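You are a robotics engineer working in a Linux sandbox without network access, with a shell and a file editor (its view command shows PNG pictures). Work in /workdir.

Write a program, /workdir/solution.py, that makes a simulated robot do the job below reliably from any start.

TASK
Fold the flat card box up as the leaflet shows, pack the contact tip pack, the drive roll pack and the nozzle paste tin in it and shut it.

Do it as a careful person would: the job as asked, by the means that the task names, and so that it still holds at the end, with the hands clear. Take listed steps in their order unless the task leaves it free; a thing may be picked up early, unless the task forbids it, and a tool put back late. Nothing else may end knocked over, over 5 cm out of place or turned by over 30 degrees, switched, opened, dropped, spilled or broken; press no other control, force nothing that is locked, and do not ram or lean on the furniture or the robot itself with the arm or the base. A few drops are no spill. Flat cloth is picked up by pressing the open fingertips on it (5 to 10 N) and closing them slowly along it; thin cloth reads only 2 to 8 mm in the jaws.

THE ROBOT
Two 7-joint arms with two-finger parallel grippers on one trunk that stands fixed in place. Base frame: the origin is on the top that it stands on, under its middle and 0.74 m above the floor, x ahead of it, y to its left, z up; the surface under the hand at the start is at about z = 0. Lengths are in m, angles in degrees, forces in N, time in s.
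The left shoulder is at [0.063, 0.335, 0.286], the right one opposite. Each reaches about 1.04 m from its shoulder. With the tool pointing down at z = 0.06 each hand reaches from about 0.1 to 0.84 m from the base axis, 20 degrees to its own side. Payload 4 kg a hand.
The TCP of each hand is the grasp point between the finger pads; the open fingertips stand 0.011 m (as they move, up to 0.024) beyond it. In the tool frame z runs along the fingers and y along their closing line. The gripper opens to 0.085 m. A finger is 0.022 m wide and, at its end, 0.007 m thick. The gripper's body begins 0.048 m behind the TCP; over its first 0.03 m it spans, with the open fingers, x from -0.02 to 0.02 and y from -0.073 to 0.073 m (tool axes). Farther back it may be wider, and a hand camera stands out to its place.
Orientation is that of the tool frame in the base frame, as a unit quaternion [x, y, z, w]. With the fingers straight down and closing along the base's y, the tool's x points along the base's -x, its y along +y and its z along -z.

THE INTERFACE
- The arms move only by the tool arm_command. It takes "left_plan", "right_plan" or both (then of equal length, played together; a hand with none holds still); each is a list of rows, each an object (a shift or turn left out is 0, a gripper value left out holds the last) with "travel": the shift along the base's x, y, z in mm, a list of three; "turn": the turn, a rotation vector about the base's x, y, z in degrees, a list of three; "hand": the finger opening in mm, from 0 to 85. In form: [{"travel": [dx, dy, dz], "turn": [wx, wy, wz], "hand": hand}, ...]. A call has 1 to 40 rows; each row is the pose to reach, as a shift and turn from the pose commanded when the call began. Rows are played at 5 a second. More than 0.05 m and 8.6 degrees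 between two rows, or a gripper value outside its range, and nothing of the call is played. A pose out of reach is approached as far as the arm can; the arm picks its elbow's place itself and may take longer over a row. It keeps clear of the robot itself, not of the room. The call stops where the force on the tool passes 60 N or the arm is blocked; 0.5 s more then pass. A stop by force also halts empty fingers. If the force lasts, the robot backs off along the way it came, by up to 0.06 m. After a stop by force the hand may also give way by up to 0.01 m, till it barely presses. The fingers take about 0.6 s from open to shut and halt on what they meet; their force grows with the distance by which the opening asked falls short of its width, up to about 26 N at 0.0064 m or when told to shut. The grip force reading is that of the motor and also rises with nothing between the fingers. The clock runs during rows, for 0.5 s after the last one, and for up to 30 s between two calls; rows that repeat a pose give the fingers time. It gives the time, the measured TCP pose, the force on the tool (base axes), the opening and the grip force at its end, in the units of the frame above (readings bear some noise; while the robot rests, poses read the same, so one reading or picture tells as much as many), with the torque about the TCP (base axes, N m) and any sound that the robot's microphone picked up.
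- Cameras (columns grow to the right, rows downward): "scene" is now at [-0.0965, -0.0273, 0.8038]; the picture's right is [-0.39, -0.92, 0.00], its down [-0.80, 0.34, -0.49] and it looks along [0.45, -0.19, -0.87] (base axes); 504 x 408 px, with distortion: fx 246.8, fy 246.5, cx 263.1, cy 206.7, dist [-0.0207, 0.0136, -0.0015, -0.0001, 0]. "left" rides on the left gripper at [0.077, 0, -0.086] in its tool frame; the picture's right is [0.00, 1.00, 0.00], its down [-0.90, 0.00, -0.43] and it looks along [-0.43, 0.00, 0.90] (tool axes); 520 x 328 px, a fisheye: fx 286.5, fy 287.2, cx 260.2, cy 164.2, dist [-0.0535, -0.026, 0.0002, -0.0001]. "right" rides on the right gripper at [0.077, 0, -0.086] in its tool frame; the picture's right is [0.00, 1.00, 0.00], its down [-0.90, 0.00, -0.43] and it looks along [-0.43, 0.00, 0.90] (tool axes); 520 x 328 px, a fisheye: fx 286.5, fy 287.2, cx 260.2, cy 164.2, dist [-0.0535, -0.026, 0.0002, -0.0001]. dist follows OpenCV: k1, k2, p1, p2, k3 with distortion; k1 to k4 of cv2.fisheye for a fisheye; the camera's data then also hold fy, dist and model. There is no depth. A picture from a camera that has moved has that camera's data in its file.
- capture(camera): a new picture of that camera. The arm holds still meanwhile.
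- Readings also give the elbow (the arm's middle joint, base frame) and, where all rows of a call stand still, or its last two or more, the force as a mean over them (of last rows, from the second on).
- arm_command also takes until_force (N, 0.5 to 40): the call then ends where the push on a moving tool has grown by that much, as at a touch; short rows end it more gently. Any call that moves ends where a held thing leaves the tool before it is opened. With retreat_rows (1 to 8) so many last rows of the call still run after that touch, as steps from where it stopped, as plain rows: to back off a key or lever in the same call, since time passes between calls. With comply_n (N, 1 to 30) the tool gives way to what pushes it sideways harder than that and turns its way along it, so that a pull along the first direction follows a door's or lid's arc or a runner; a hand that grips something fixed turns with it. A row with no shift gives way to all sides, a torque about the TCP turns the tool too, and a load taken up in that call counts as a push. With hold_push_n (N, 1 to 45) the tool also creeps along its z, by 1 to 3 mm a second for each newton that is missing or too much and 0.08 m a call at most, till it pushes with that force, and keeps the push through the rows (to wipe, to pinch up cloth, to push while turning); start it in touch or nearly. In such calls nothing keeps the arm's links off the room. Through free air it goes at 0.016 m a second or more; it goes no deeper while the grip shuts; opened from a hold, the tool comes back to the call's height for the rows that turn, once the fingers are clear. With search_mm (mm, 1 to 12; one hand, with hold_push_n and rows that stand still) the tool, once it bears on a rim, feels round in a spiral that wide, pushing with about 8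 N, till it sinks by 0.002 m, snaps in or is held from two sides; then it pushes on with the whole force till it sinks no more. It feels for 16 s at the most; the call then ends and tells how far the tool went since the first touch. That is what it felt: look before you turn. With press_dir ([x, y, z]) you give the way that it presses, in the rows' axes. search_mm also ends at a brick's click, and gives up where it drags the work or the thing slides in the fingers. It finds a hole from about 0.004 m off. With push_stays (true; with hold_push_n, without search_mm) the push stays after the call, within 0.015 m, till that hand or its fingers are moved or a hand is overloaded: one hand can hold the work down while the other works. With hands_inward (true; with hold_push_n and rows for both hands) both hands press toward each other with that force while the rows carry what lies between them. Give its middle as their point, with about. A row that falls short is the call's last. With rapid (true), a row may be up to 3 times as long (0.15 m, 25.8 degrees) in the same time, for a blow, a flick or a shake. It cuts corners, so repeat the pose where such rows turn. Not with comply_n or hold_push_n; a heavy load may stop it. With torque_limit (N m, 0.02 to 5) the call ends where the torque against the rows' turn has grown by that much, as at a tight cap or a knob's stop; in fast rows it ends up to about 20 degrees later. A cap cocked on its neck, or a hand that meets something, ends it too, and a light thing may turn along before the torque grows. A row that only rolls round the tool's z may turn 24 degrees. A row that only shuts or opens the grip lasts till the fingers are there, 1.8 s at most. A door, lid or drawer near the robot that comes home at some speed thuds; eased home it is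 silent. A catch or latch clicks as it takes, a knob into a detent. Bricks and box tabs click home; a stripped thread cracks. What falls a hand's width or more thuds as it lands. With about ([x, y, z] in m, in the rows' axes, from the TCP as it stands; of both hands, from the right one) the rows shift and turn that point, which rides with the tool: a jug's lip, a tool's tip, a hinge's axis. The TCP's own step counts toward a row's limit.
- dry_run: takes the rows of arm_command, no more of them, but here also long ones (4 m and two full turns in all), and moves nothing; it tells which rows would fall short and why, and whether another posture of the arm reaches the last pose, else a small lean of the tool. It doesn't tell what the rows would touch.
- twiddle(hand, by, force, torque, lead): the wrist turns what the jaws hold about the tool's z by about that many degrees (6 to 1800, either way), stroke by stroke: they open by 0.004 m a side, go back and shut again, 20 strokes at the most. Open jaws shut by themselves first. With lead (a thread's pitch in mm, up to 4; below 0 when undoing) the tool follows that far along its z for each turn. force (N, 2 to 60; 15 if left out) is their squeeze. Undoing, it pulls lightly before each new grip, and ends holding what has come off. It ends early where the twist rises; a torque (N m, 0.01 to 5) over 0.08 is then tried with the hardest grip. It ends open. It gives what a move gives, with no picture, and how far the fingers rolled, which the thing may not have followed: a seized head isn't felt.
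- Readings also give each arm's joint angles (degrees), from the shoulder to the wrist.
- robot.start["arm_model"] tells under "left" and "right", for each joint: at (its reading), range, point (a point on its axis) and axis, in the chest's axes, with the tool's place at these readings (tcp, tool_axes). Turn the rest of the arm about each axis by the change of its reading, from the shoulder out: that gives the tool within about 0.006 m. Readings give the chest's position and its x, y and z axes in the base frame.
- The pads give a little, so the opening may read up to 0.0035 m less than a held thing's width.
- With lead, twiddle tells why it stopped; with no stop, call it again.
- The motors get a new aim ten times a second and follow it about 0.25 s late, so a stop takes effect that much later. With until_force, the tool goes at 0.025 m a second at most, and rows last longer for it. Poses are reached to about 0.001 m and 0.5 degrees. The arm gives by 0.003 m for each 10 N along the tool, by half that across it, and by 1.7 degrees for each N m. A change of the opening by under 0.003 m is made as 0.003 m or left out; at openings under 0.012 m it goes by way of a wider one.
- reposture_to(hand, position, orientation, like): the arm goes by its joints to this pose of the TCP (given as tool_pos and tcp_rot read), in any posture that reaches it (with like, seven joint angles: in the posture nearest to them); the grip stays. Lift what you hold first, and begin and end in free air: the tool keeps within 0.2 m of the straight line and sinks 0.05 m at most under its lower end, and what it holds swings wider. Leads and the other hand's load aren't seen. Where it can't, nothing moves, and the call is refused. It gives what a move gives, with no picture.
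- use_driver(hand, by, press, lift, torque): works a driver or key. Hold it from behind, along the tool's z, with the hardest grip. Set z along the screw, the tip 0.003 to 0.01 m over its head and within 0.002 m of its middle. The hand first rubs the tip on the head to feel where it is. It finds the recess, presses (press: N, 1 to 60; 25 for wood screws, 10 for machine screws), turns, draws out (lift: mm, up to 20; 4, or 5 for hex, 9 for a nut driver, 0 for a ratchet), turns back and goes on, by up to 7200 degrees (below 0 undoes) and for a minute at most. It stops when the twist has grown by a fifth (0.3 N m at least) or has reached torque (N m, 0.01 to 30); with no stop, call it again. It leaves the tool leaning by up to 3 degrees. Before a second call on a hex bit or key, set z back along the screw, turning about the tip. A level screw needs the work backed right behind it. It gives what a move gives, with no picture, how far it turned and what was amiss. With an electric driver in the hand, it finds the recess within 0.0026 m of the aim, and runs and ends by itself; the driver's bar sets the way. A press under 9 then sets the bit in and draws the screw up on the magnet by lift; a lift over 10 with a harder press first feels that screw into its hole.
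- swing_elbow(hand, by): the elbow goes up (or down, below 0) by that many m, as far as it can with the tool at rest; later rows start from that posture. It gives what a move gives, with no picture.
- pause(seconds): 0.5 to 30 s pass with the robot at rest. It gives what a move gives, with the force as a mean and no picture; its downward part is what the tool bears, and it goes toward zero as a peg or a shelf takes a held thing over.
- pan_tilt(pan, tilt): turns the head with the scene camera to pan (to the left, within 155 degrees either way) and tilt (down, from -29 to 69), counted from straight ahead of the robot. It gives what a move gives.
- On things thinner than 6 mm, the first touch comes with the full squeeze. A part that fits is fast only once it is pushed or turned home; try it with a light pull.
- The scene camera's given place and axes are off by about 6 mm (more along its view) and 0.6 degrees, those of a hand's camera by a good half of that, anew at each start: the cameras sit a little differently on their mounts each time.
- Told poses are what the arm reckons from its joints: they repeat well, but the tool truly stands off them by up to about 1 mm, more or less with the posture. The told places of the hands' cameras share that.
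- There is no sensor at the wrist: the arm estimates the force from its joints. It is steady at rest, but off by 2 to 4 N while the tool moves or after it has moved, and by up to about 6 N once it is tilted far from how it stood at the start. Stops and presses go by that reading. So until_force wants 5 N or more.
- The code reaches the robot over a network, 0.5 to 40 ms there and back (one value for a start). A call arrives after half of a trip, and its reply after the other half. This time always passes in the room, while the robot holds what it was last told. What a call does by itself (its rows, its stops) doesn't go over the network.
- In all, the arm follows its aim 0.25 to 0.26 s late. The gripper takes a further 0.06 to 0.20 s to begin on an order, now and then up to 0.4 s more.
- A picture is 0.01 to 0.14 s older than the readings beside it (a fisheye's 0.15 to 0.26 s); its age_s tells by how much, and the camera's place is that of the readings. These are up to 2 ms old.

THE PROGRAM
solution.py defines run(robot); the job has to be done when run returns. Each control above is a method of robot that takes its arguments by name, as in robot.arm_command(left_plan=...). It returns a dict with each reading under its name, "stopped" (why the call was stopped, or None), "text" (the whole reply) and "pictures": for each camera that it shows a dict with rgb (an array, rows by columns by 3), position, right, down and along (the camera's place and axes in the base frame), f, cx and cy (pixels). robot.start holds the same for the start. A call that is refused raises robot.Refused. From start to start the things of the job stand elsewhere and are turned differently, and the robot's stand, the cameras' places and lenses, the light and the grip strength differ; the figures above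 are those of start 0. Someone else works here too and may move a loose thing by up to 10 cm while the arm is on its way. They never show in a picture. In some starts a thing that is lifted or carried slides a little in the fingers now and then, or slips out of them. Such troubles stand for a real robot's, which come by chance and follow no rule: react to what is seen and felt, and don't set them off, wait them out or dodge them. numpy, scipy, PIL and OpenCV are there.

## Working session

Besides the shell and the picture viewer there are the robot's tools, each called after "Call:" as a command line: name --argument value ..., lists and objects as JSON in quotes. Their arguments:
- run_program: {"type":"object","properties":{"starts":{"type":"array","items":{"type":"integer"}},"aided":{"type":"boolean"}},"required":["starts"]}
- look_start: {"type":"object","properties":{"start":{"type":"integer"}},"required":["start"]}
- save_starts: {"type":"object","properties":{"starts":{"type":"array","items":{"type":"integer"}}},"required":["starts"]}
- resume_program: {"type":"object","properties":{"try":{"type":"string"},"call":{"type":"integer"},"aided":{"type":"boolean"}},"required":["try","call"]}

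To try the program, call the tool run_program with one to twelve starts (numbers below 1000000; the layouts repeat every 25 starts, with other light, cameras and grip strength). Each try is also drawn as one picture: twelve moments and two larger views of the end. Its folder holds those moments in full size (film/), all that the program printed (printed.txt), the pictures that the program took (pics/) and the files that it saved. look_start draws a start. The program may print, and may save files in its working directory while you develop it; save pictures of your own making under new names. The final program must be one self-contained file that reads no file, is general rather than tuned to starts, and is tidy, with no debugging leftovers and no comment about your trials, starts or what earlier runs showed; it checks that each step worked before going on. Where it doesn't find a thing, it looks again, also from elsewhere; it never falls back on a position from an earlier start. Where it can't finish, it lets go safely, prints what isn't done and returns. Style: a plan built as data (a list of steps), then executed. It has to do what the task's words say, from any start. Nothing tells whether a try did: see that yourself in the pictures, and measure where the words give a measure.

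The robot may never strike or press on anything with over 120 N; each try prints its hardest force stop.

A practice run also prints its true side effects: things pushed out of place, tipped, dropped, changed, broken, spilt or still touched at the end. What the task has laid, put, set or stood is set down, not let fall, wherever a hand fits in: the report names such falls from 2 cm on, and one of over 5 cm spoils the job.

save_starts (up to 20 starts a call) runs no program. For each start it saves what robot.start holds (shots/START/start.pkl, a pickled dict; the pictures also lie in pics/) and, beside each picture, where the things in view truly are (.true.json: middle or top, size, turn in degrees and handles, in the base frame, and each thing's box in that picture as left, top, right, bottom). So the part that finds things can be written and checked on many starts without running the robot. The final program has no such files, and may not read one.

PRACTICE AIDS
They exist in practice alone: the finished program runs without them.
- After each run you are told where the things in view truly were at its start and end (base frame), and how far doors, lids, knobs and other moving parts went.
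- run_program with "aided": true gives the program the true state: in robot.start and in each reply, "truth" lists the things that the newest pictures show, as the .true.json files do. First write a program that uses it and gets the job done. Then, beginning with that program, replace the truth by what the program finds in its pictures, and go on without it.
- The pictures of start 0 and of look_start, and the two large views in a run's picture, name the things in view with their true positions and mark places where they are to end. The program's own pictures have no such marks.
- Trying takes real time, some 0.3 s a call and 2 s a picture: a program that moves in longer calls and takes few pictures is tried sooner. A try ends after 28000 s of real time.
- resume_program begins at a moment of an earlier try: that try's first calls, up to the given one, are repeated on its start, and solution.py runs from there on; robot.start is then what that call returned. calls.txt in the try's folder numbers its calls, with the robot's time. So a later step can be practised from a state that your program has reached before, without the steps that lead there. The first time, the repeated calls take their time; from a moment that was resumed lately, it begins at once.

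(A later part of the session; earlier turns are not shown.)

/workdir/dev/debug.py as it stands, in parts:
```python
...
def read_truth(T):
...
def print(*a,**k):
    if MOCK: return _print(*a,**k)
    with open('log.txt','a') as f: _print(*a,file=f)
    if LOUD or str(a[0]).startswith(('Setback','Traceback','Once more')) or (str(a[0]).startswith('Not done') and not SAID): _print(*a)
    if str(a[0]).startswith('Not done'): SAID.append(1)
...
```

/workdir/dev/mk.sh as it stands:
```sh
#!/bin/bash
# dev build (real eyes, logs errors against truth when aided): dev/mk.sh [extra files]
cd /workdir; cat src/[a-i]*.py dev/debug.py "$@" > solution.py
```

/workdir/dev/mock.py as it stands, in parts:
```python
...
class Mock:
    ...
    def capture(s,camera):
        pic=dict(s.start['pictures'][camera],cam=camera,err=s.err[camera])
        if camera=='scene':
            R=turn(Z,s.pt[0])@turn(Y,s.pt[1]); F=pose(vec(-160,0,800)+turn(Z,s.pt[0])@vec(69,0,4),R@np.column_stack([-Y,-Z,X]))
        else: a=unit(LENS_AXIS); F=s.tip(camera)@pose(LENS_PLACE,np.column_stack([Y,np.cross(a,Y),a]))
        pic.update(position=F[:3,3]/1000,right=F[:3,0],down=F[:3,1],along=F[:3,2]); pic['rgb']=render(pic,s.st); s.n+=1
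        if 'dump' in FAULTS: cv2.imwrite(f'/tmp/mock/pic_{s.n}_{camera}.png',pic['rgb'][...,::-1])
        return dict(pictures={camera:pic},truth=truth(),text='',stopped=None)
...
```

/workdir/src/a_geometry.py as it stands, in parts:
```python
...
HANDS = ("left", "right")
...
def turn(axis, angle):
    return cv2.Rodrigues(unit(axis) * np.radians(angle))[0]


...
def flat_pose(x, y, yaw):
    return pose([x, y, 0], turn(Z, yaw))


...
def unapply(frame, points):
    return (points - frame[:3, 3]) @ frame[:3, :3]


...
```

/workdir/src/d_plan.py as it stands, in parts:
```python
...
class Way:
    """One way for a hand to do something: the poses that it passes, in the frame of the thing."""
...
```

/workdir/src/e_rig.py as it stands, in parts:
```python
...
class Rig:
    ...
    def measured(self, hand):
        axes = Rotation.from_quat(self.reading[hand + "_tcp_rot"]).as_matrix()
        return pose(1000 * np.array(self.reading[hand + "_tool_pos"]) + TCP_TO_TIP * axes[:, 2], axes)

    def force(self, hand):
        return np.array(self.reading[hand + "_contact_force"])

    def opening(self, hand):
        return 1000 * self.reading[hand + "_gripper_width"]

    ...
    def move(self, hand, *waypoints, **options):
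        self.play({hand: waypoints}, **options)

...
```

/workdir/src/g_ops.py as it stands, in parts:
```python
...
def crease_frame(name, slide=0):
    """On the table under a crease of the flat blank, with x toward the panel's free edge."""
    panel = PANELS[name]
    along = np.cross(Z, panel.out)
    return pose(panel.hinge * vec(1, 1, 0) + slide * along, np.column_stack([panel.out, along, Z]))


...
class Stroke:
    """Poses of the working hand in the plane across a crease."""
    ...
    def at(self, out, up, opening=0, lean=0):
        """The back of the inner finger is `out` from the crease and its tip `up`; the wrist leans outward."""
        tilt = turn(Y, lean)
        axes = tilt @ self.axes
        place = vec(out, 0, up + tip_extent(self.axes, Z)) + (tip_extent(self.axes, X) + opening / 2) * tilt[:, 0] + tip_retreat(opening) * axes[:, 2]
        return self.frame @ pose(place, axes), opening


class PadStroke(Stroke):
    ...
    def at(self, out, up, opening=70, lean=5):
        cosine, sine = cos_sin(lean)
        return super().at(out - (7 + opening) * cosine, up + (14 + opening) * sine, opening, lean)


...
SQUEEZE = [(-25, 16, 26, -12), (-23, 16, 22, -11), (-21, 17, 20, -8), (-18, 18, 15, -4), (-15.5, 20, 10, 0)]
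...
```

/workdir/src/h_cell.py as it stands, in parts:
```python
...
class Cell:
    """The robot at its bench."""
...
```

```bash
cd /workdir && cat > dev/e0.py <<'EOF'
def exp(robot):
    global RIG,LOUD
    LOUD=True
    cell=Cell(robot); rig=RIG=cell.rig
    T=read_truth(robot.capture(camera='left').get('truth',[])+robot.capture(camera='right').get('truth',[])+robot.capture(camera='scene').get('truth',[]))
    hand=min(HANDS,key=lambda h:rig.force(h)[2]); box=T['box']@flat_pose(0,OFF,0)
    for h in HANDS:
        if h!=hand: rig.aim[h]=rig.measured(h)
    x=unapply(box,rig.aim[hand][:3,3])[0]
    frame=crease_frame('front',round(x/15)*15); 
    if abs(frame[0,3]-x)>8: frame=crease_frame('front',-round(x/15)*15)
    stroke=Stroke(Way(None,0,0,{'frame':frame,'axes':turn(Y,-LEAN0)@(box@frame)[:3,:3].T@rig.aim[hand][:3,:3]}),box)
    W=('front','top','inner')
    def pk(tag):
        T=read_truth(robot.capture(camera='left').get('truth',[])+robot.capture(camera='right').get('truth',[]))
        print(tag,[round(T['angles'].get(k,-1)) for k in W],'at',unapply(stroke.frame,rig.measured(hand)[:3,3])[::2],'F',(rig.force(hand)@stroke.frame[:3,:3])[::2],'w',round(rig.opening(hand),1),rig.reading[hand+'_finger_force'],rig.heard)
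    pk('start')
    def go(*pts,**k): rig.move(hand,*[stroke.at(*p) for p in pts],**k); pk(pts[-1])
    def shut(*pts,w=0): rig.move(hand,*[(stroke.at(*p)[0],w) for p in pts],step=8); pk(pts[-1])
    body(rig,hand,stroke,pk,go,shut)
_run=exp; OFF=0
EOF
cat > dev/e.py <<'EOF'
LEAN0=-13
def body(rig,hand,stroke,pk,go,shut):
    shut(*SQUEEZE)
    shut((-19,22,17,6)); shut((-17,24,14,12)); shut((-16,25,11,18))
    go((-27,18,40,0),(-27,18,40,0)); go((-37, 16, 39, -12),(-31, 15, 33, -13)); go((-27, 15, 29, -13))
    for p in ((-25,17,26,-8),(-23,19,22,-3),(-21,21,19,3),(-18,23,15,9),(-15.5,24,10,14)): go(p)
    shut((-15.5,24,10,14))
EOF
dev/mk.sh dev/e0.py dev/e.py
```

```text
(no output)
```

Call:
resume_program --try "079_start116" --call 297 --aided true

```text
start 116: the program ran to its end; ended at 494 s after 46 calls; force stops 0; side effects: spares box is still touched; spares box front is still touched; spares box inner is still touched; picture: runs/080_start116/film.png
truly, at the start (base frame, m): flat card box middle [0.12, -0.17, 0.002], turned -163.0 degrees; contact tip pack middle [0.213, 0.136, 0.009], turned -141.0 degrees; flat card box inside top [0.121, -0.172, 0.003], turned -163.0 degrees; drive roll pack middle [0.135, 0.139, 0.009], turned -85.0 degrees; nozzle paste tin middle [0.174, 0.324, 0.01], turned -31.0 degrees; flat card box left side middle [0.229, -0.138, 0.002], turned to -0.0 degrees (shut 90.0, open 0.0); flat card box left front ear middle [0.199, -0.04, 0.002], turned to -0.0 degrees (shut 90.0, open 0.0); flat card box left back ear middle [0.258, -0.236, 0.002], turned to 0.0 degrees (shut 90.0, open 0.0); flat card box left lid wing middle [0.277, -0.337, 0.002], turned to 0.0 degrees (shut 90.0, open 0.0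); flat card box front wall middle [0.09, -0.071, 0.002], turned to -0.0 degrees (shut 90.0, open 0.0); flat card box back wall middle [0.15, -0.269, 0.002], turned to -0.0 degrees (shut 90.0, open 0.0); flat card box wall top middle [0.082, -0.043, 0.002], turned to -0.0 degrees (shut 90.0, open 0.0)
truly, at the end (base frame, m): flat card box middle [0.238, -0.182, 0.002], turned -164.0 degrees; contact tip pack middle [0.213, 0.136, 0.009], turned -141.0 degrees; flat card box inside top [0.239, -0.183, 0.003], turned -164.0 degrees; drive roll pack middle [0.135, 0.139, 0.009], turned -85.0 degrees; nozzle paste tin middle [0.174, 0.324, 0.01], turned -31.0 degrees; flat card box wall top middle [0.218, -0.11, 0.055], turned to 86.8 degrees (shut 90.0, open 0.0); flat card box front wall middle [0.217, -0.107, 0.028], turned to 88.8 degrees (shut 90.0, open 0.0); flat card box inner wall middle [0.221, -0.121, 0.03], turned to 77.3 degrees (shut 90.0, open 0.0); flat card box back wall middle [0.266, -0.281, 0.002], turned to 0.0 degrees (shut 90.0, open 0.0); flat card box left front ear middle [0.273, -0.096, 0.028], turned to 89.6 degrees (shut 90.0, open 0.0); flat card box left back ear middle [0.312, -0.236, 0.027], turned to 91.7 degrees (shut 90.0, open 0.0); flat card box right back ear middle [0.203, -0.267, 0.027], turned to 91.9 degrees (shut 90.0, open 0.0); flat card box left side middle [0.321, -0.158, 0.028], turned to 91.1 degrees (shut 90.0, open 0.0); flat card box right side middle [0.155, -0.205, 0.028], turned to 91.1 degrees (shut 90.0, open 0.0); flat card box lid middle [0.293, -0.375, 0.002], turned to -0.0 degrees (shut 90.0, open 0.0); flat card box left lid wing middle [0.392, -0.351, 0.002], turned to 0.0 degrees (shut 90.0, open 0.0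)
truly, parts that move: flat card box left side turns from 90 (shut) to 0 (open) degrees: -0 at the start, -0 to 159.7 on the way, 91.1 at the end; flat card box left front ear turns from 90 (shut) to 0 (open) degrees: -0 at the start, -74.1 to 172 on the way, 89.6 at the end; flat card box left back ear turns from 90 (shut) to 0 (open) degrees: 0 at the start, -74.1 to 172 on the way, 91.7 at the end; flat card box left lid wing turns from 90 (shut) to 0 (open) degrees: 0 at the start, 0 to 0 on the way, 0 at the end; flat card box front wall turns from 90 (shut) to 0 (open) degrees: -0 at the start, -0.2 to 90.5 on the way, 88.8 at the end; flat card box back wall turns from 90 (shut) to 0 (open) degrees: -0 at the start, -0 to 0.4 on the way, 0 at the end; flat card box wall top turns from 90 (shut) to 0 (open) degrees: -0 at the start, -0 to 98.5 on the way, 86.8 at the end; flat card box lid flap turns from 90 (shut) to 0 (open) degrees: 0 at the start, 0 to 0 on the way, 0 at the end
start [90, 98, 58] at [-7.6 26. ] F [-1.9  2.9] w 30.4 2.4 
(-15.5, 20, 10, 0) [89, 95, 66] at [-7.5 24.8] F [-8.8  2.1] w 20.8 19.5 
(-19, 22, 17, 6) [89, 94, 67] at [-6.9 25.3] F [-8.5  0.3] w 20.3 18.3 
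(-17, 24, 14, 12) [89, 94, 67] at [-6.4 25.3] F [-7.5  0.1] w 20.3 17.7 
(-16, 25, 11, 18) [89, 93, 68] at [-5.9 25.9] F [-6.3  2.3] w 20.0 17.4 
(-27, 18, 40, 0) [89, 97, 63] at [ 0.8 20.6] F [-3.2  1.5] w 40.8 1.1 
(-31, 15, 33, -13) [89, 97, 60] at [-7.  22.3] F [-2.4  0.2] w 33.6 0.5 
(-27, 15, 29, -13) [89, 96, 63] at [-5.8 22.8] F [-3.7 -0.1] w 31.2 2.8 
   ! 487.0 stopped in row 1 (left hand): the held thing left the tool; the commanded pose is now the measured one
(-25, 17, 26, -8) [89, 96, 63] at [-6.1 23.4] F [-1. -2.] w 27.5 2.6 
(-23, 19, 22, -3) [89, 95, 65] at [-5.6 24.2] F [-2.1 -1.9] w 23.7 2.2 
(-21, 21, 19, 3) [89, 95, 65] at [-5.2 24.9] F [-4.  -2.1] w 20.8 4.7 
(-18, 23, 15, 9) [89, 95, 65] at [-4.2 25.6] F [-2.1 -0.1] w 20.3 11.4 
(-15.5, 24, 10, 14) [89, 87, 77] at [-3.  26.4] F [-0.2 -0.4] w 18.4 16.2 
(-15.5, 24, 10, 14) [89, 87, 77] at [-3.1 26.4] F [ 0.5 -0.9] w 18.4 16.5
```

```bash
cd /workdir; wc -l src/* dev/*
```

```text
   143 src/a_geometry.py
   103 src/b_arm.py
   140 src/c_world.py
   327 src/d_plan.py
   166 src/e_rig.py
   215 src/f1_view.py
   214 src/f2_outline.py
   181 src/f3_eyes.py
   355 src/g_ops.py
   178 src/h_cell.py
   360 src/i_steps.py
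    61 dev/aided.py
     3 dev/allmock.sh
   117 dev/base.py
   117 dev/base_old.py
    27 dev/cam.py
    18 dev/cb.py
     7 dev/cl.py
    27 dev/close1.py
    19 dev/colors.py
    91 dev/debug.py
     7 dev/e.py
    21 dev/e0.py
    45 dev/e2.py
    18 dev/fitk.py
    13 dev/full.py
     2 dev/g.py
    29 dev/kin.py
    12 dev/kin0.py
     1 dev/leaflets.txt
    67 dev/lib0.py
    43 dev/load.py
     3 dev/mk.sh
     4 dev/mk1.sh
   144 dev/mock.py
    15 dev/mosaic.py
    10 dev/near.py
    36 dev/ops.py
   113 dev/proto.py
     8 dev/sheet.py
     8 dev/sub.py
    19 dev/t_gap.py
    14 dev/t_go.py
    23 dev/t_item.py
    22 dev/t_look.py
    13 dev/t_mask.py
    11 dev/t_path.py
    22 dev/t_rect.py
    20 dev/t_ref.py
    19 dev/t_scatter.py
    14 dev/t_start.py
    17 dev/t_survey.py
    16 dev/t_tint.py
    49 dev/t_track.py
    15 dev/tr.py
    11 dev/v_look.py
  3753 total
```

```bash
cd /workdir; cat src/g_ops.py
```

```text
# ---------------------------------------------------------------- ways to work on the box

def crease_frame(name, slide=0):
    """On the table under a crease of the flat blank, with x toward the panel's free edge."""
    panel = PANELS[name]
    along = np.cross(Z, panel.out)
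    return pose(panel.hinge * vec(1, 1, 0) + slide * along, np.column_stack([panel.out, along, Z]))


def tip_extent(axes, direction):
    """Half the extent of the shut fingertips in a direction."""
    return 11 * abs(axes[:, 0] @ direction) + 7 * abs(axes[:, 1] @ direction)


def stances(camera_sides, leans=(0, -12, 12, -24, 24)):
    """Hand axes for work on a crease along y, each with its cost."""
    return [(upright(side, Y, lean), abs(lean) / 160) for side in camera_sides for lean in leans]


def raised_blocks(states):
    """The blocks of all panels that stand off the table in any of the states."""
    blocks = {frame.round().tobytes(): (frame, half) for angles in states for frame, half in panel_blocks(angles) if frame[2, 2] < 0.99}
    return list(blocks.values())


def clear_ways(ways, poses, blocks, margin):
    """Those of the ways whose poses [way, pose, 4, 4] keep the hand clear of the blocks."""
    balls, room = hand_balls(poses, np.array([[way.opening] for way in ways], float)), np.full(len(ways), np.inf)
    for block in blocks:
        room = np.minimum(room, (block_distance(balls, *block) - HAND_BALLS[:, 3]).min((1, 2)))
    return [way for way, clear in zip(ways, room > margin) if clear]


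def holding_ways(xs, ys, states, leans=(12, 26, 40)):
    """Ways to press the card down with shut fingers, clear of the panels in all of the states."""
    ways = []
    for lean, bearing, spin in product(leans, range(0, 360, 45), range(0, 360, 90)):
        axes = upright(turn(Z, bearing + spin) @ X, turn(Z, bearing) @ X, lean)
        for x, y in product(xs, ys):
            down = pose([x, y, CARD + tip_extent(axes, Z)], axes)
            ways.append(Way(np.array([shifted(down, 75 * Z), down]), cost=lean / 300))
    poses = np.array([[shifted(way.poses[1], rise * Z) for rise in (0, 30)] for way in ways])
    return clear_ways(ways, poses, raised_blocks(states), 5)


def viewing_ways(point, nearest):
    """Ways to aim a hand's camera at a point from well above."""
    ways = []
    for (lean, bearing), spin, distance in product(
            [(0, 0), *product((20, 40, 60), range(0, 360, 45))], range(0, 360, 30), (nearest, nearest + 120)):
        axes = upright(turn(Z, spin) @ X, turn(Z, bearing) @ X, lean)
        sight = axes @ LENS_AXIS
        place = point - distance * sight - axes @ LENS_PLACE
        if place[2] > 130:
            ways.append(Way(pose(place, axes)[None], 85, 1 + sight[2] + (distance - nearest) / 900))
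    return ways


def lifting_ways(name, length, slides, keys, opening=0):
    ways = []
    for slide, (axes, cost) in product(slides, stances((Y, -Y))):
        frame = crease_frame(name, slide)
        poses = [frame @ pose([out, 0, up], turn(Y, sum(lean)) @ axes) for out, up, *lean in [(length + 14, 80), (length + 14, 3)] + keys]
        ways.append(Way(np.array(poses), opening, cost + abs(slide) / 600, {"frame": frame, "axes": axes}))
    return ways


class Stroke:
    """Poses of the working hand in the plane across a crease."""

    def __init__(self, way, box):
        self.frame, self.axes = box @ way.detail["frame"], way.detail["axes"]
        self.out = self.frame[:3, 0]

    def at(self, out, up, opening=0, lean=0):
        """The back of the inner finger is `out` from the crease and its tip `up`; the wrist leans outward."""
        tilt = turn(Y, lean)
        axes = tilt @ self.axes
        place = vec(out, 0, up + tip_extent(self.axes, Z)) + (tip_extent(self.axes, X) + opening / 2) * tilt[:, 0] + tip_retreat(opening) * axes[:, 2]
        return self.frame @ pose(place, axes), opening


class PadStroke(Stroke):
    """The same for the pad of the outer finger; the hand leans so that the inner finger clears flat card."""

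    def at(self, out, up, opening=70, lean=5):
        cosine, sine = cos_sin(lean)
        return super().at(out - (7 + opening) * cosine, up + (14 + opening) * sine, opening, lean)


def arc(stroke, centre, radius, angles):
    cosine, sine = cos_sin(angles)
    return [stroke.at(out, up) for out, up in zip(centre[0] + radius * cosine, centre[1] + radius * sine)]


def tip_up(rig, hand, stroke, crease, length, first, last):
    """Lifts a panel from one angle to another by friction on its edge, so that it stays ajar for a finger to get behind."""
    edge, height = vec(crease, 0) + length * np.array(cos_sin(first))
    rig.move(hand, stroke.at(edge + 7, 8))
    table = rig.bear(hand, stroke.at(edge + 7, 0)[0], -4 * Z, 6)
    stroke.frame = shifted(stroke.frame, table[:3, 3] - stroke.at(edge + 7, 0)[0][:3, 3])
    rig.move(hand, rig.loaded(hand, stroke.at(edge + 1, 0)[0], -2 * stroke.out - 2 * Z), step=4)
    caught = rig.bear(hand, stroke.at(edge, 0)[0], -15 * stroke.out - 3 * Z, 9)
    off = (caught - stroke.at(edge, 0)[0])[:3, 3] @ stroke.out
    angles, centre = first + (last - first) * np.linspace(0, 1, 18) ** 1.3, (crease + min(off, -1.5), -height)
    radials = [cosine * stroke.out + sine * Z for cosine, sine in zip(*cos_sin(angles))]
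    rig.move(hand, *[rig.loaded(hand, point, -np.interp(a, (20, 55), (15, 10)) * radial)
                     for (point, _), a, radial in zip(arc(stroke, centre, length, angles), angles, radials)], step=14)
    log('   tip up',round(first),'off',round(off,1),'table',round(stroke.frame[2,3],1),'top force',round(rig.force(hand)@radials[-1],1))
    rig.move(hand, *arc(stroke, centre, length + vec(3, 8, 10), first + (last - first) * vec(.9, .65, .4)), step=14)
    rig.move(hand, stroke.at(crease + length + 14, 40), stroke.at(crease + length + 14, 80))


def fold_over(rig, hand, stroke, length, angle, dwell):
    """Sweeps a panel that stands ajar far past upright and holds it there, so that it springs back to upright."""
    def on_face(a):
        cosine, sine = cos_sin(a)
        return stroke.at((length - 14) * cosine + 1.5 * sine, 1.5 + (length - 14) * sine - 1.5 * cosine)

    rig.move(hand, stroke.at(length + 9, 25), stroke.at(length + 7, 2.5), step=15)
    rig.move(hand, *arc(stroke, (0, -11), length - 1.5, np.arange(18, 86, 8)), *map(on_face, np.linspace(92, angle, 8)), step=8)
    rig.insist(hand)
    rig.wait(dwell)
    log('   overfold',rig.force(hand),(rig.measured(hand)-on_face(angle)[0])[:3,3]@stroke.frame[:3,:3])
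    rig.move(hand, *map(on_face, np.linspace(angle, 80, 5)[1:]), stroke.at(22, 32), stroke.at(22, 80))


def ear_ways(sx, sy):
    """The shut fingers sweep an ear in by its foot, open and squeeze it flat against the side, and then pinch the side upright."""
    ways = []
    for side, (outward, endward, cost) in product((Y, -Y), ((18, 0, 0), (18, 12, .03), (18, 24, .12), (24, -8, .15))):
        def at(out, along, up, lean=2):
            axes = turn(Y, lean) @ upright(side, sx * sy * Y, endward)
            return crease_frame(("side", sx)) @ pose([out, sx * sy * (EAR_Y + along), up + 11 * abs(axes[2, 0])], axes)

        def sweep(angle, opening=0):
            (cosine, sine), late = cos_sin(angle), np.clip((angle - 35) / 30, 0, 1)
            radius = 46 - 4 * late
            return at(9 - radius * sine - 7 * late + opening / 2, 12.5 + radius * cosine, 11 + 13 * late,
                      outward + (2 - outward) * late), opening

        shut, astride = (at(-2, -34, 26), 0), at(-0.5, -36, 26, -1)
        moves = [
            [(at(74, 42, 75, outward), 0), at(54, 42, 12, outward)],
            [sweep(angle) for angle in range(-39, 66, 13)],
            [sweep(65, opening) for opening in (14, 28, 42, 56, 64, 64)],
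            [sweep(80, 64), sweep(90, 64), at(-8, 2, 25)] + [(at(out, along, 26), opening) for out, along, opening in (
                (-14, -4, 52), (-15, -12, 48), (-14, -20, 42), (-10, -27, 30), (-6, -32, 16))] + [shut, shut, shut],
            [(at(-2, -34, 26), 36), at(-2, -34, 26), at(-8, -36, 36), *[at(-21, -36, 36)] * 4, at(-8, -36, 50), at(-2, -36, 66)],
            [at(0, -36, 66), astride, *[(astride, 0)] * 4, *[(astride, 30)] * 2, at(0, -36, 85)]]
        keys = [moves[0][0][0], moves[0][1], sweep(45)[0], sweep(90, 64)[0], shut[0], moves[-1][-1]]
        ways.append(Way(np.array(keys), 40, cost, {"moves": moves}))
    return ways


def carried(frame, waypoints):
    return [(frame @ point[0], point[1]) if isinstance(point, tuple) else frame @ point for point in waypoints]


def fold_ear(rig, hand, way, box):
    for k, waypoints in enumerate(way.detail["moves"]):
        rig.move(hand, *carried(box, waypoints), step=30 if k == 0 else 12)


def pinching_ways(walls):
    """Ways to take hold of a raised wall from above."""
    ways = []
    for name, slide, (axes, cost) in product(walls, (0, -25, 25), stances((Y, -Y), (0, -15, 15, -30, 30))):
        grip = crease_frame(name, slide) @ pose([-3.5 * (name == "front"), 0, 24 + tip_extent(axes, Z)], axes)
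        ways.append(Way(np.array([shifted(grip, 62 * Z), grip]), 45, cost + abs(slide) / 500))
    return ways


# Strokes on the front wall, as (out, up, opening, lean); those that iron its top crease give the force in place of the opening.
SWING_UP = [(20, 80), (-12, 86), (-30, 80), (10, 88), (50, 90, 0, 8)]
STAND_UP = [(out, up, 0, 24) for out, up in ((84, 46), (82, 20), (66, 8), (50, 9), (39, 22), (23, 36), (11, 44), (1, 48), (1, 64), (-7, 66))]
IRON = [(-9, 66, (5, 9), 24), (-11, 62, (12, 21), 24), (-12, 59.5, (11, 24), 22), (-12, 55, (3, 28), 4)]
GATHER = [(-16, 59), (-17, 60, 24), (-17, 60, 48), (-17, 60, 70), (-17, 59, 70, 20), (-18, 59, 54, 20), (-24, 58, 44, 20), (-38, 54, 46, 16)]
ROLL_DOWN = [(-47, 49, 48, 13), (-51, 45, 50, 12), (-49, 36, 45, 6), (-45, 28, 43), (-41, 21, 42, -7), (-37, 16, 39, -12),
             (-31, 15, 33, -13), (-27, 15, 29, -13)]
SQUEEZE = [(-25, 16, 26, -12), (-23, 16, 22, -11), (-21, 17, 20, -8), (-18, 18, 15, -4), (-15.5, 20, 10, 0)]


def swing_front(rig, hand, stroke):
    """Gets behind the inner wall where it stands ajar and swings the whole front up, which then stays half way."""
    rig.move(hand, stroke.at(118, 6))
    rig.move(hand, stroke.at(103, 6), *arc(stroke, (0, -20), 96, np.arange(20, 66, 5)), step=8)
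    rig.move(hand, *[stroke.at(*point) for point in SWING_UP], step=12)


def iron_top(rig, hand, stroke):
    """Stands the front wall up and presses its narrow top flat. Else the inner wall's crease may take all of the bend."""
    rig.move(hand, stroke.at(84, 84, 0, 16))
    rig.push(hand, *[stroke.at(*point) for point in STAND_UP])
    rig.move(hand, *[rig.loaded(hand, stroke.at(out, up, 0, lean)[0], -inward * stroke.out - down * Z)
                     for out, up, (inward, down), lean in IRON], step=4)
    rig.wait(3)
    peek('ironed',('front','top','inner','side'))


def lock_front(rig, hand, stroke):
    """Rolls the inner wall down over the ears and pinches it till both tabs click into the floor; tells whether they did."""
    def astride(up, opening):
        return stroke.at(-10.5 - opening / 2, up, opening)

    rig.heard = ""
    rig.push(hand, *[stroke.at(*point) for point in GATHER + ROLL_DOWN], limit=24)
    rig.move(hand, *[(stroke.at(*point)[0], 0) for point in SQUEEZE], step=8)
    peek('squeezed',('front','top','inner','side'))
    for opening, push in ((7, 11), (4, 22), (7, 16)):
        pressed = rig.loaded(hand, astride(18, opening)[0], -push * Z)
        rig.move(hand, *[astride(20, opening)] * 4, pressed, pressed, step=3)
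        log('   lock', opening, round(rig.opening(hand), 1), rig.force(hand), rig.heard)
        if rig.heard.count("click") >= 2:
            break
        rig.move(hand, *[astride(18, 15)] * 2, astride(20, 15))
    rig.move(hand, *[astride(18, 30)] * 2, astride(85, 30))
    return rig.heard.count("click") >= 2


def lid_point(back, lid, radius):
    """Where a point of the lid is, out from the back wall's crease and up, for the angles of the two creases."""
    return WALL_HEIGHT * np.array(cos_sin(back)) + radius * np.array(cos_sin(back + lid))


def raise_back(rig, hand, pad):
    """Takes hold of the lid by its raised flap, stands the back wall upright by it and lays the lid down again."""
    def held(back, lid, longer=0, higher=0):
        return pad.at(*lid_point(back, lid, FLAP_Y - LID_Y + longer) + (0, 22 + higher), 0, 0)[0]

    crease = FLAP_Y - WALL_Y
    rig.move(hand, *[pad.at(crease + 48, 70, 70, 8)] * 2, pad.at(crease + 48, 8, 70, 8), step=20)
    rig.move(hand, *[pad.at(crease + out, *rest) for out, *rest in ((33, 8, 60, 8), (24, 15, 48, 7), (14, 20, 32, 5), (5, 22, 16, 2))],
             *[(held(0, 0), 0)] * 4, step=6)
    peek('gripped')
    if rig.opening(hand) < 1.2:
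        raise Trouble("the fingers missed the lid's flap")
    rig.move(hand, *[held(*angles) for angles in np.vstack([np.linspace((2, 8), (14, 56), 6), np.linspace((22, 52), (90, 22), 9)])],
             held(90, 22, 1), held(90, 22, 1))
    peek('upright')
    rig.move(hand, *[held(*angles, -1) for angles in np.linspace((80, 22), (30, 15), 7)],
             *[held(*angles, 0, 5) for angles in np.linspace((25, 12), (0, 0), 5)])
    rig.move(hand, *[pad.at(crease + 41, 60, 70, 0)] * 3, pad.at(crease + 45, 140, 70, 0))


def on_lid(back, lid, radius=52):
    """A point of the lid's outer face, out from the back wall's crease and up."""
    return lid_point(back, lid, radius) + CARD / 2 * np.array(cos_sin(back + lid - 90))


# The finger lifts the lid by its end and slides down it while it is upright. From there it drags the back wall
# up first, for the wings would land on the ears if the lid came over before that.
LIFT_LID = [on_lid(back, lid, FLAP_Y - LID_Y + 1.5) - (0, 27) for back, lid in np.linspace((7, 9), (50, 38), 10)]
PUSH_OVER = [(*on_lid(back, lid, radius), 0, lean) for back, lid, radius, lean in (
    (50, 40, 118, 8), (50, 40, 105, 24), (48, 42, 50, 24), (62, 32, 51, 20), (76, 35, 52, 10), (90, 40, 52, 0), (90, 47, 52, 0), (90, 54, 52, 0))]
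ON_LEDGE, OFF_LEDGE = (-5.6, 58.5, 0, 24), [(6, 64, 0, 24), (22, 80, 0, 16), (24, 86, 0, 8)]
TUCK_IN = [(out, up, 0, 8) for out, up in ((10, 84), (2, 76), (-6, 68), (-11, 63), (-13, 61), (-13, 61))]


def pushing_ways():
    ways = []
    for axes, cost in stances((X, -X), (0, -14, 14, -26, 26)):
        way = Way(None, 0, cost, {"frame": crease_frame("back"), "axes": axes})
        keys = [(215, 110), (212, 20), LIFT_LID[4], LIFT_LID[-1], PUSH_OVER[2], PUSH_OVER[-1], on_lid(90, 90)]
        ways.append(replace(way, poses=np.array([Stroke(way, np.eye(4)).at(*key)[0] for key in keys])))
    return ways


def tucking_ways():
    """Ways to rest the fingertips on the double front wall, from where they can go on to tuck the flap in."""
    ways = []
    for axes, cost in stances((X,), (0, -12, 12, -22, 22)):
        way = Way(None, 0, cost, {"frame": crease_frame("front"), "axes": axes})
        keys = [(-5.6, 104, 0, 24), ON_LEDGE, OFF_LEDGE[-1], TUCK_IN[-1]]
        ways.append(replace(way, poses=np.array([Stroke(way, np.eye(4)).at(*key)[0] for key in keys])))
    return ways


def shut_lid(rig, hand, stroke, tuck):
    """One hand pushes the lid over and down while the other holds the tray and then guides the flap in."""
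    def press(angles, force=0):
        rig.push(hand, *[rig.loaded(hand, stroke.at(*on_lid(90, lid))[0], -force * Z) for lid in angles])

    holder = OTHER[hand]
    rig.move(hand, *[stroke.at(*point) for point in [(212, 20)] + LIFT_LID], step=12)
    peek('lifted')
    rig.push(hand, *[stroke.at(*point) for point in PUSH_OVER[:3]])
    peek('slid')
    rig.push(hand, *[stroke.at(*point) for point in PUSH_OVER[3:6]])
    peek('swung')
    rig.push(hand, *[stroke.at(*point) for point in PUSH_OVER[6:]])
    peek('over')
    rig.move(holder, *[tuck.at(*point) for point in OFF_LEDGE], step=10)
    press((58, 63))
    rig.move(holder, *[tuck.at(*point) for point in TUCK_IN], step=6)
    peek('tucked')
    press(range(66, 82, 3), 3)
    peek('in')
    rig.move(holder, tuck.at(0, 62, 0, 8), tuck.at(30, 75, 0, 12))
    peek('let go')
    press((83, 86, 88, 90, 90), 4)
    peek('home')
    rig.wait(5)


def grasp(lean, height):
    """The pose of a hand that holds an item across its width, in the item's frame."""
    axes = upright(X, X, lean)
    return pose(vec(0, 0, height + 11 * abs(axes[2, 0])) + 8 * axes[:, 2] * vec(1, 1, 0), axes)


class PackingJob(Job):
    """Takes an item from where it lies to one of some places, given in the box frame with their costs."""
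    LEANS = (0, -12, 12, -24, 24)

    def __init__(self, name, places, shape, scene):
        item, rise = ITEMS[name], 80 * Z
        self.room = replace(scene, items={other: frame for other, frame in scene.items.items() if other != name})

        def ways(frames, yaws, opening):
            frames = [(frame @ flat_pose(0, 0, yaw), cost) for (frame, cost), yaw in product(frames, yaws)]
            return [Way(np.array([shifted(frame @ grasp(lean, 3), rise), frame @ grasp(lean, 3)]), opening, cost + abs(lean) / 100,
                        {"lean": lean, "item": frame}) for (frame, cost), lean in product(frames, self.LEANS)]

        picks = [way for spare, cost in ((24, 0), (12, 0.2)) for way in ways(
            [(scene.items[name], cost)], range(0, 360, 30 if item.round else 180), item.size[1] + spare)]
        places = ways(places, (0, 180), item.size[1] + 8)
        self.picks = {hand: rate(hand, picks, np.eye(4), self.room) for hand in HANDS}
        super().__init__(clear_ways(places, np.array([way.poses for way in places]), raised_blocks([shape]), -3), [], [shape],
                         hands=tuple(hand for hand in HANDS if self.picks[hand]))

    def choose(self, box, scene):
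        best, blocks = Choice(), [(box @ frame, half) for frame, half in raised_blocks([scene.angles])]
        for hand in self.hands:
            picks = clear_ways(self.picks[hand], np.array([way.poses for way in self.picks[hand]]), blocks, 0)
            for place, pick in product(rate(hand, self.works, box, self.room), picks):
                merit = min(place.merit, pick.merit + 0.4) + 0.1 * pick.merit
                if place.detail["lean"] == pick.detail["lean"] and merit > best.merit:
                    best = Choice(replace(pick, detail={**pick.detail, "place": place}), None, merit)
        return best


def slide_by_wall(rig, hand, grip, start, goal):
    rig.move(hand, shifted(start @ grip, 62 * Z), start @ grip)
    rig.grip(hand, 0)
    rig.move(hand, *[between(start, goal, share) @ grip for share in np.linspace(0, 1, 13)[1:]], step=15)
    rig.grip(hand, 30)
    rig.nudge(hand, 62 * Z)


def drag_flat(rig, hand, grip, start, goal):
    rig.move(hand, shifted(start @ grip, 6 * Z))
    rig.bear(hand, start @ grip, -16 * Z, 12)
    rig.nudge(hand, (goal - start)[:3, 3], step=8)
    rig.nudge(hand, 80 * Z)
```

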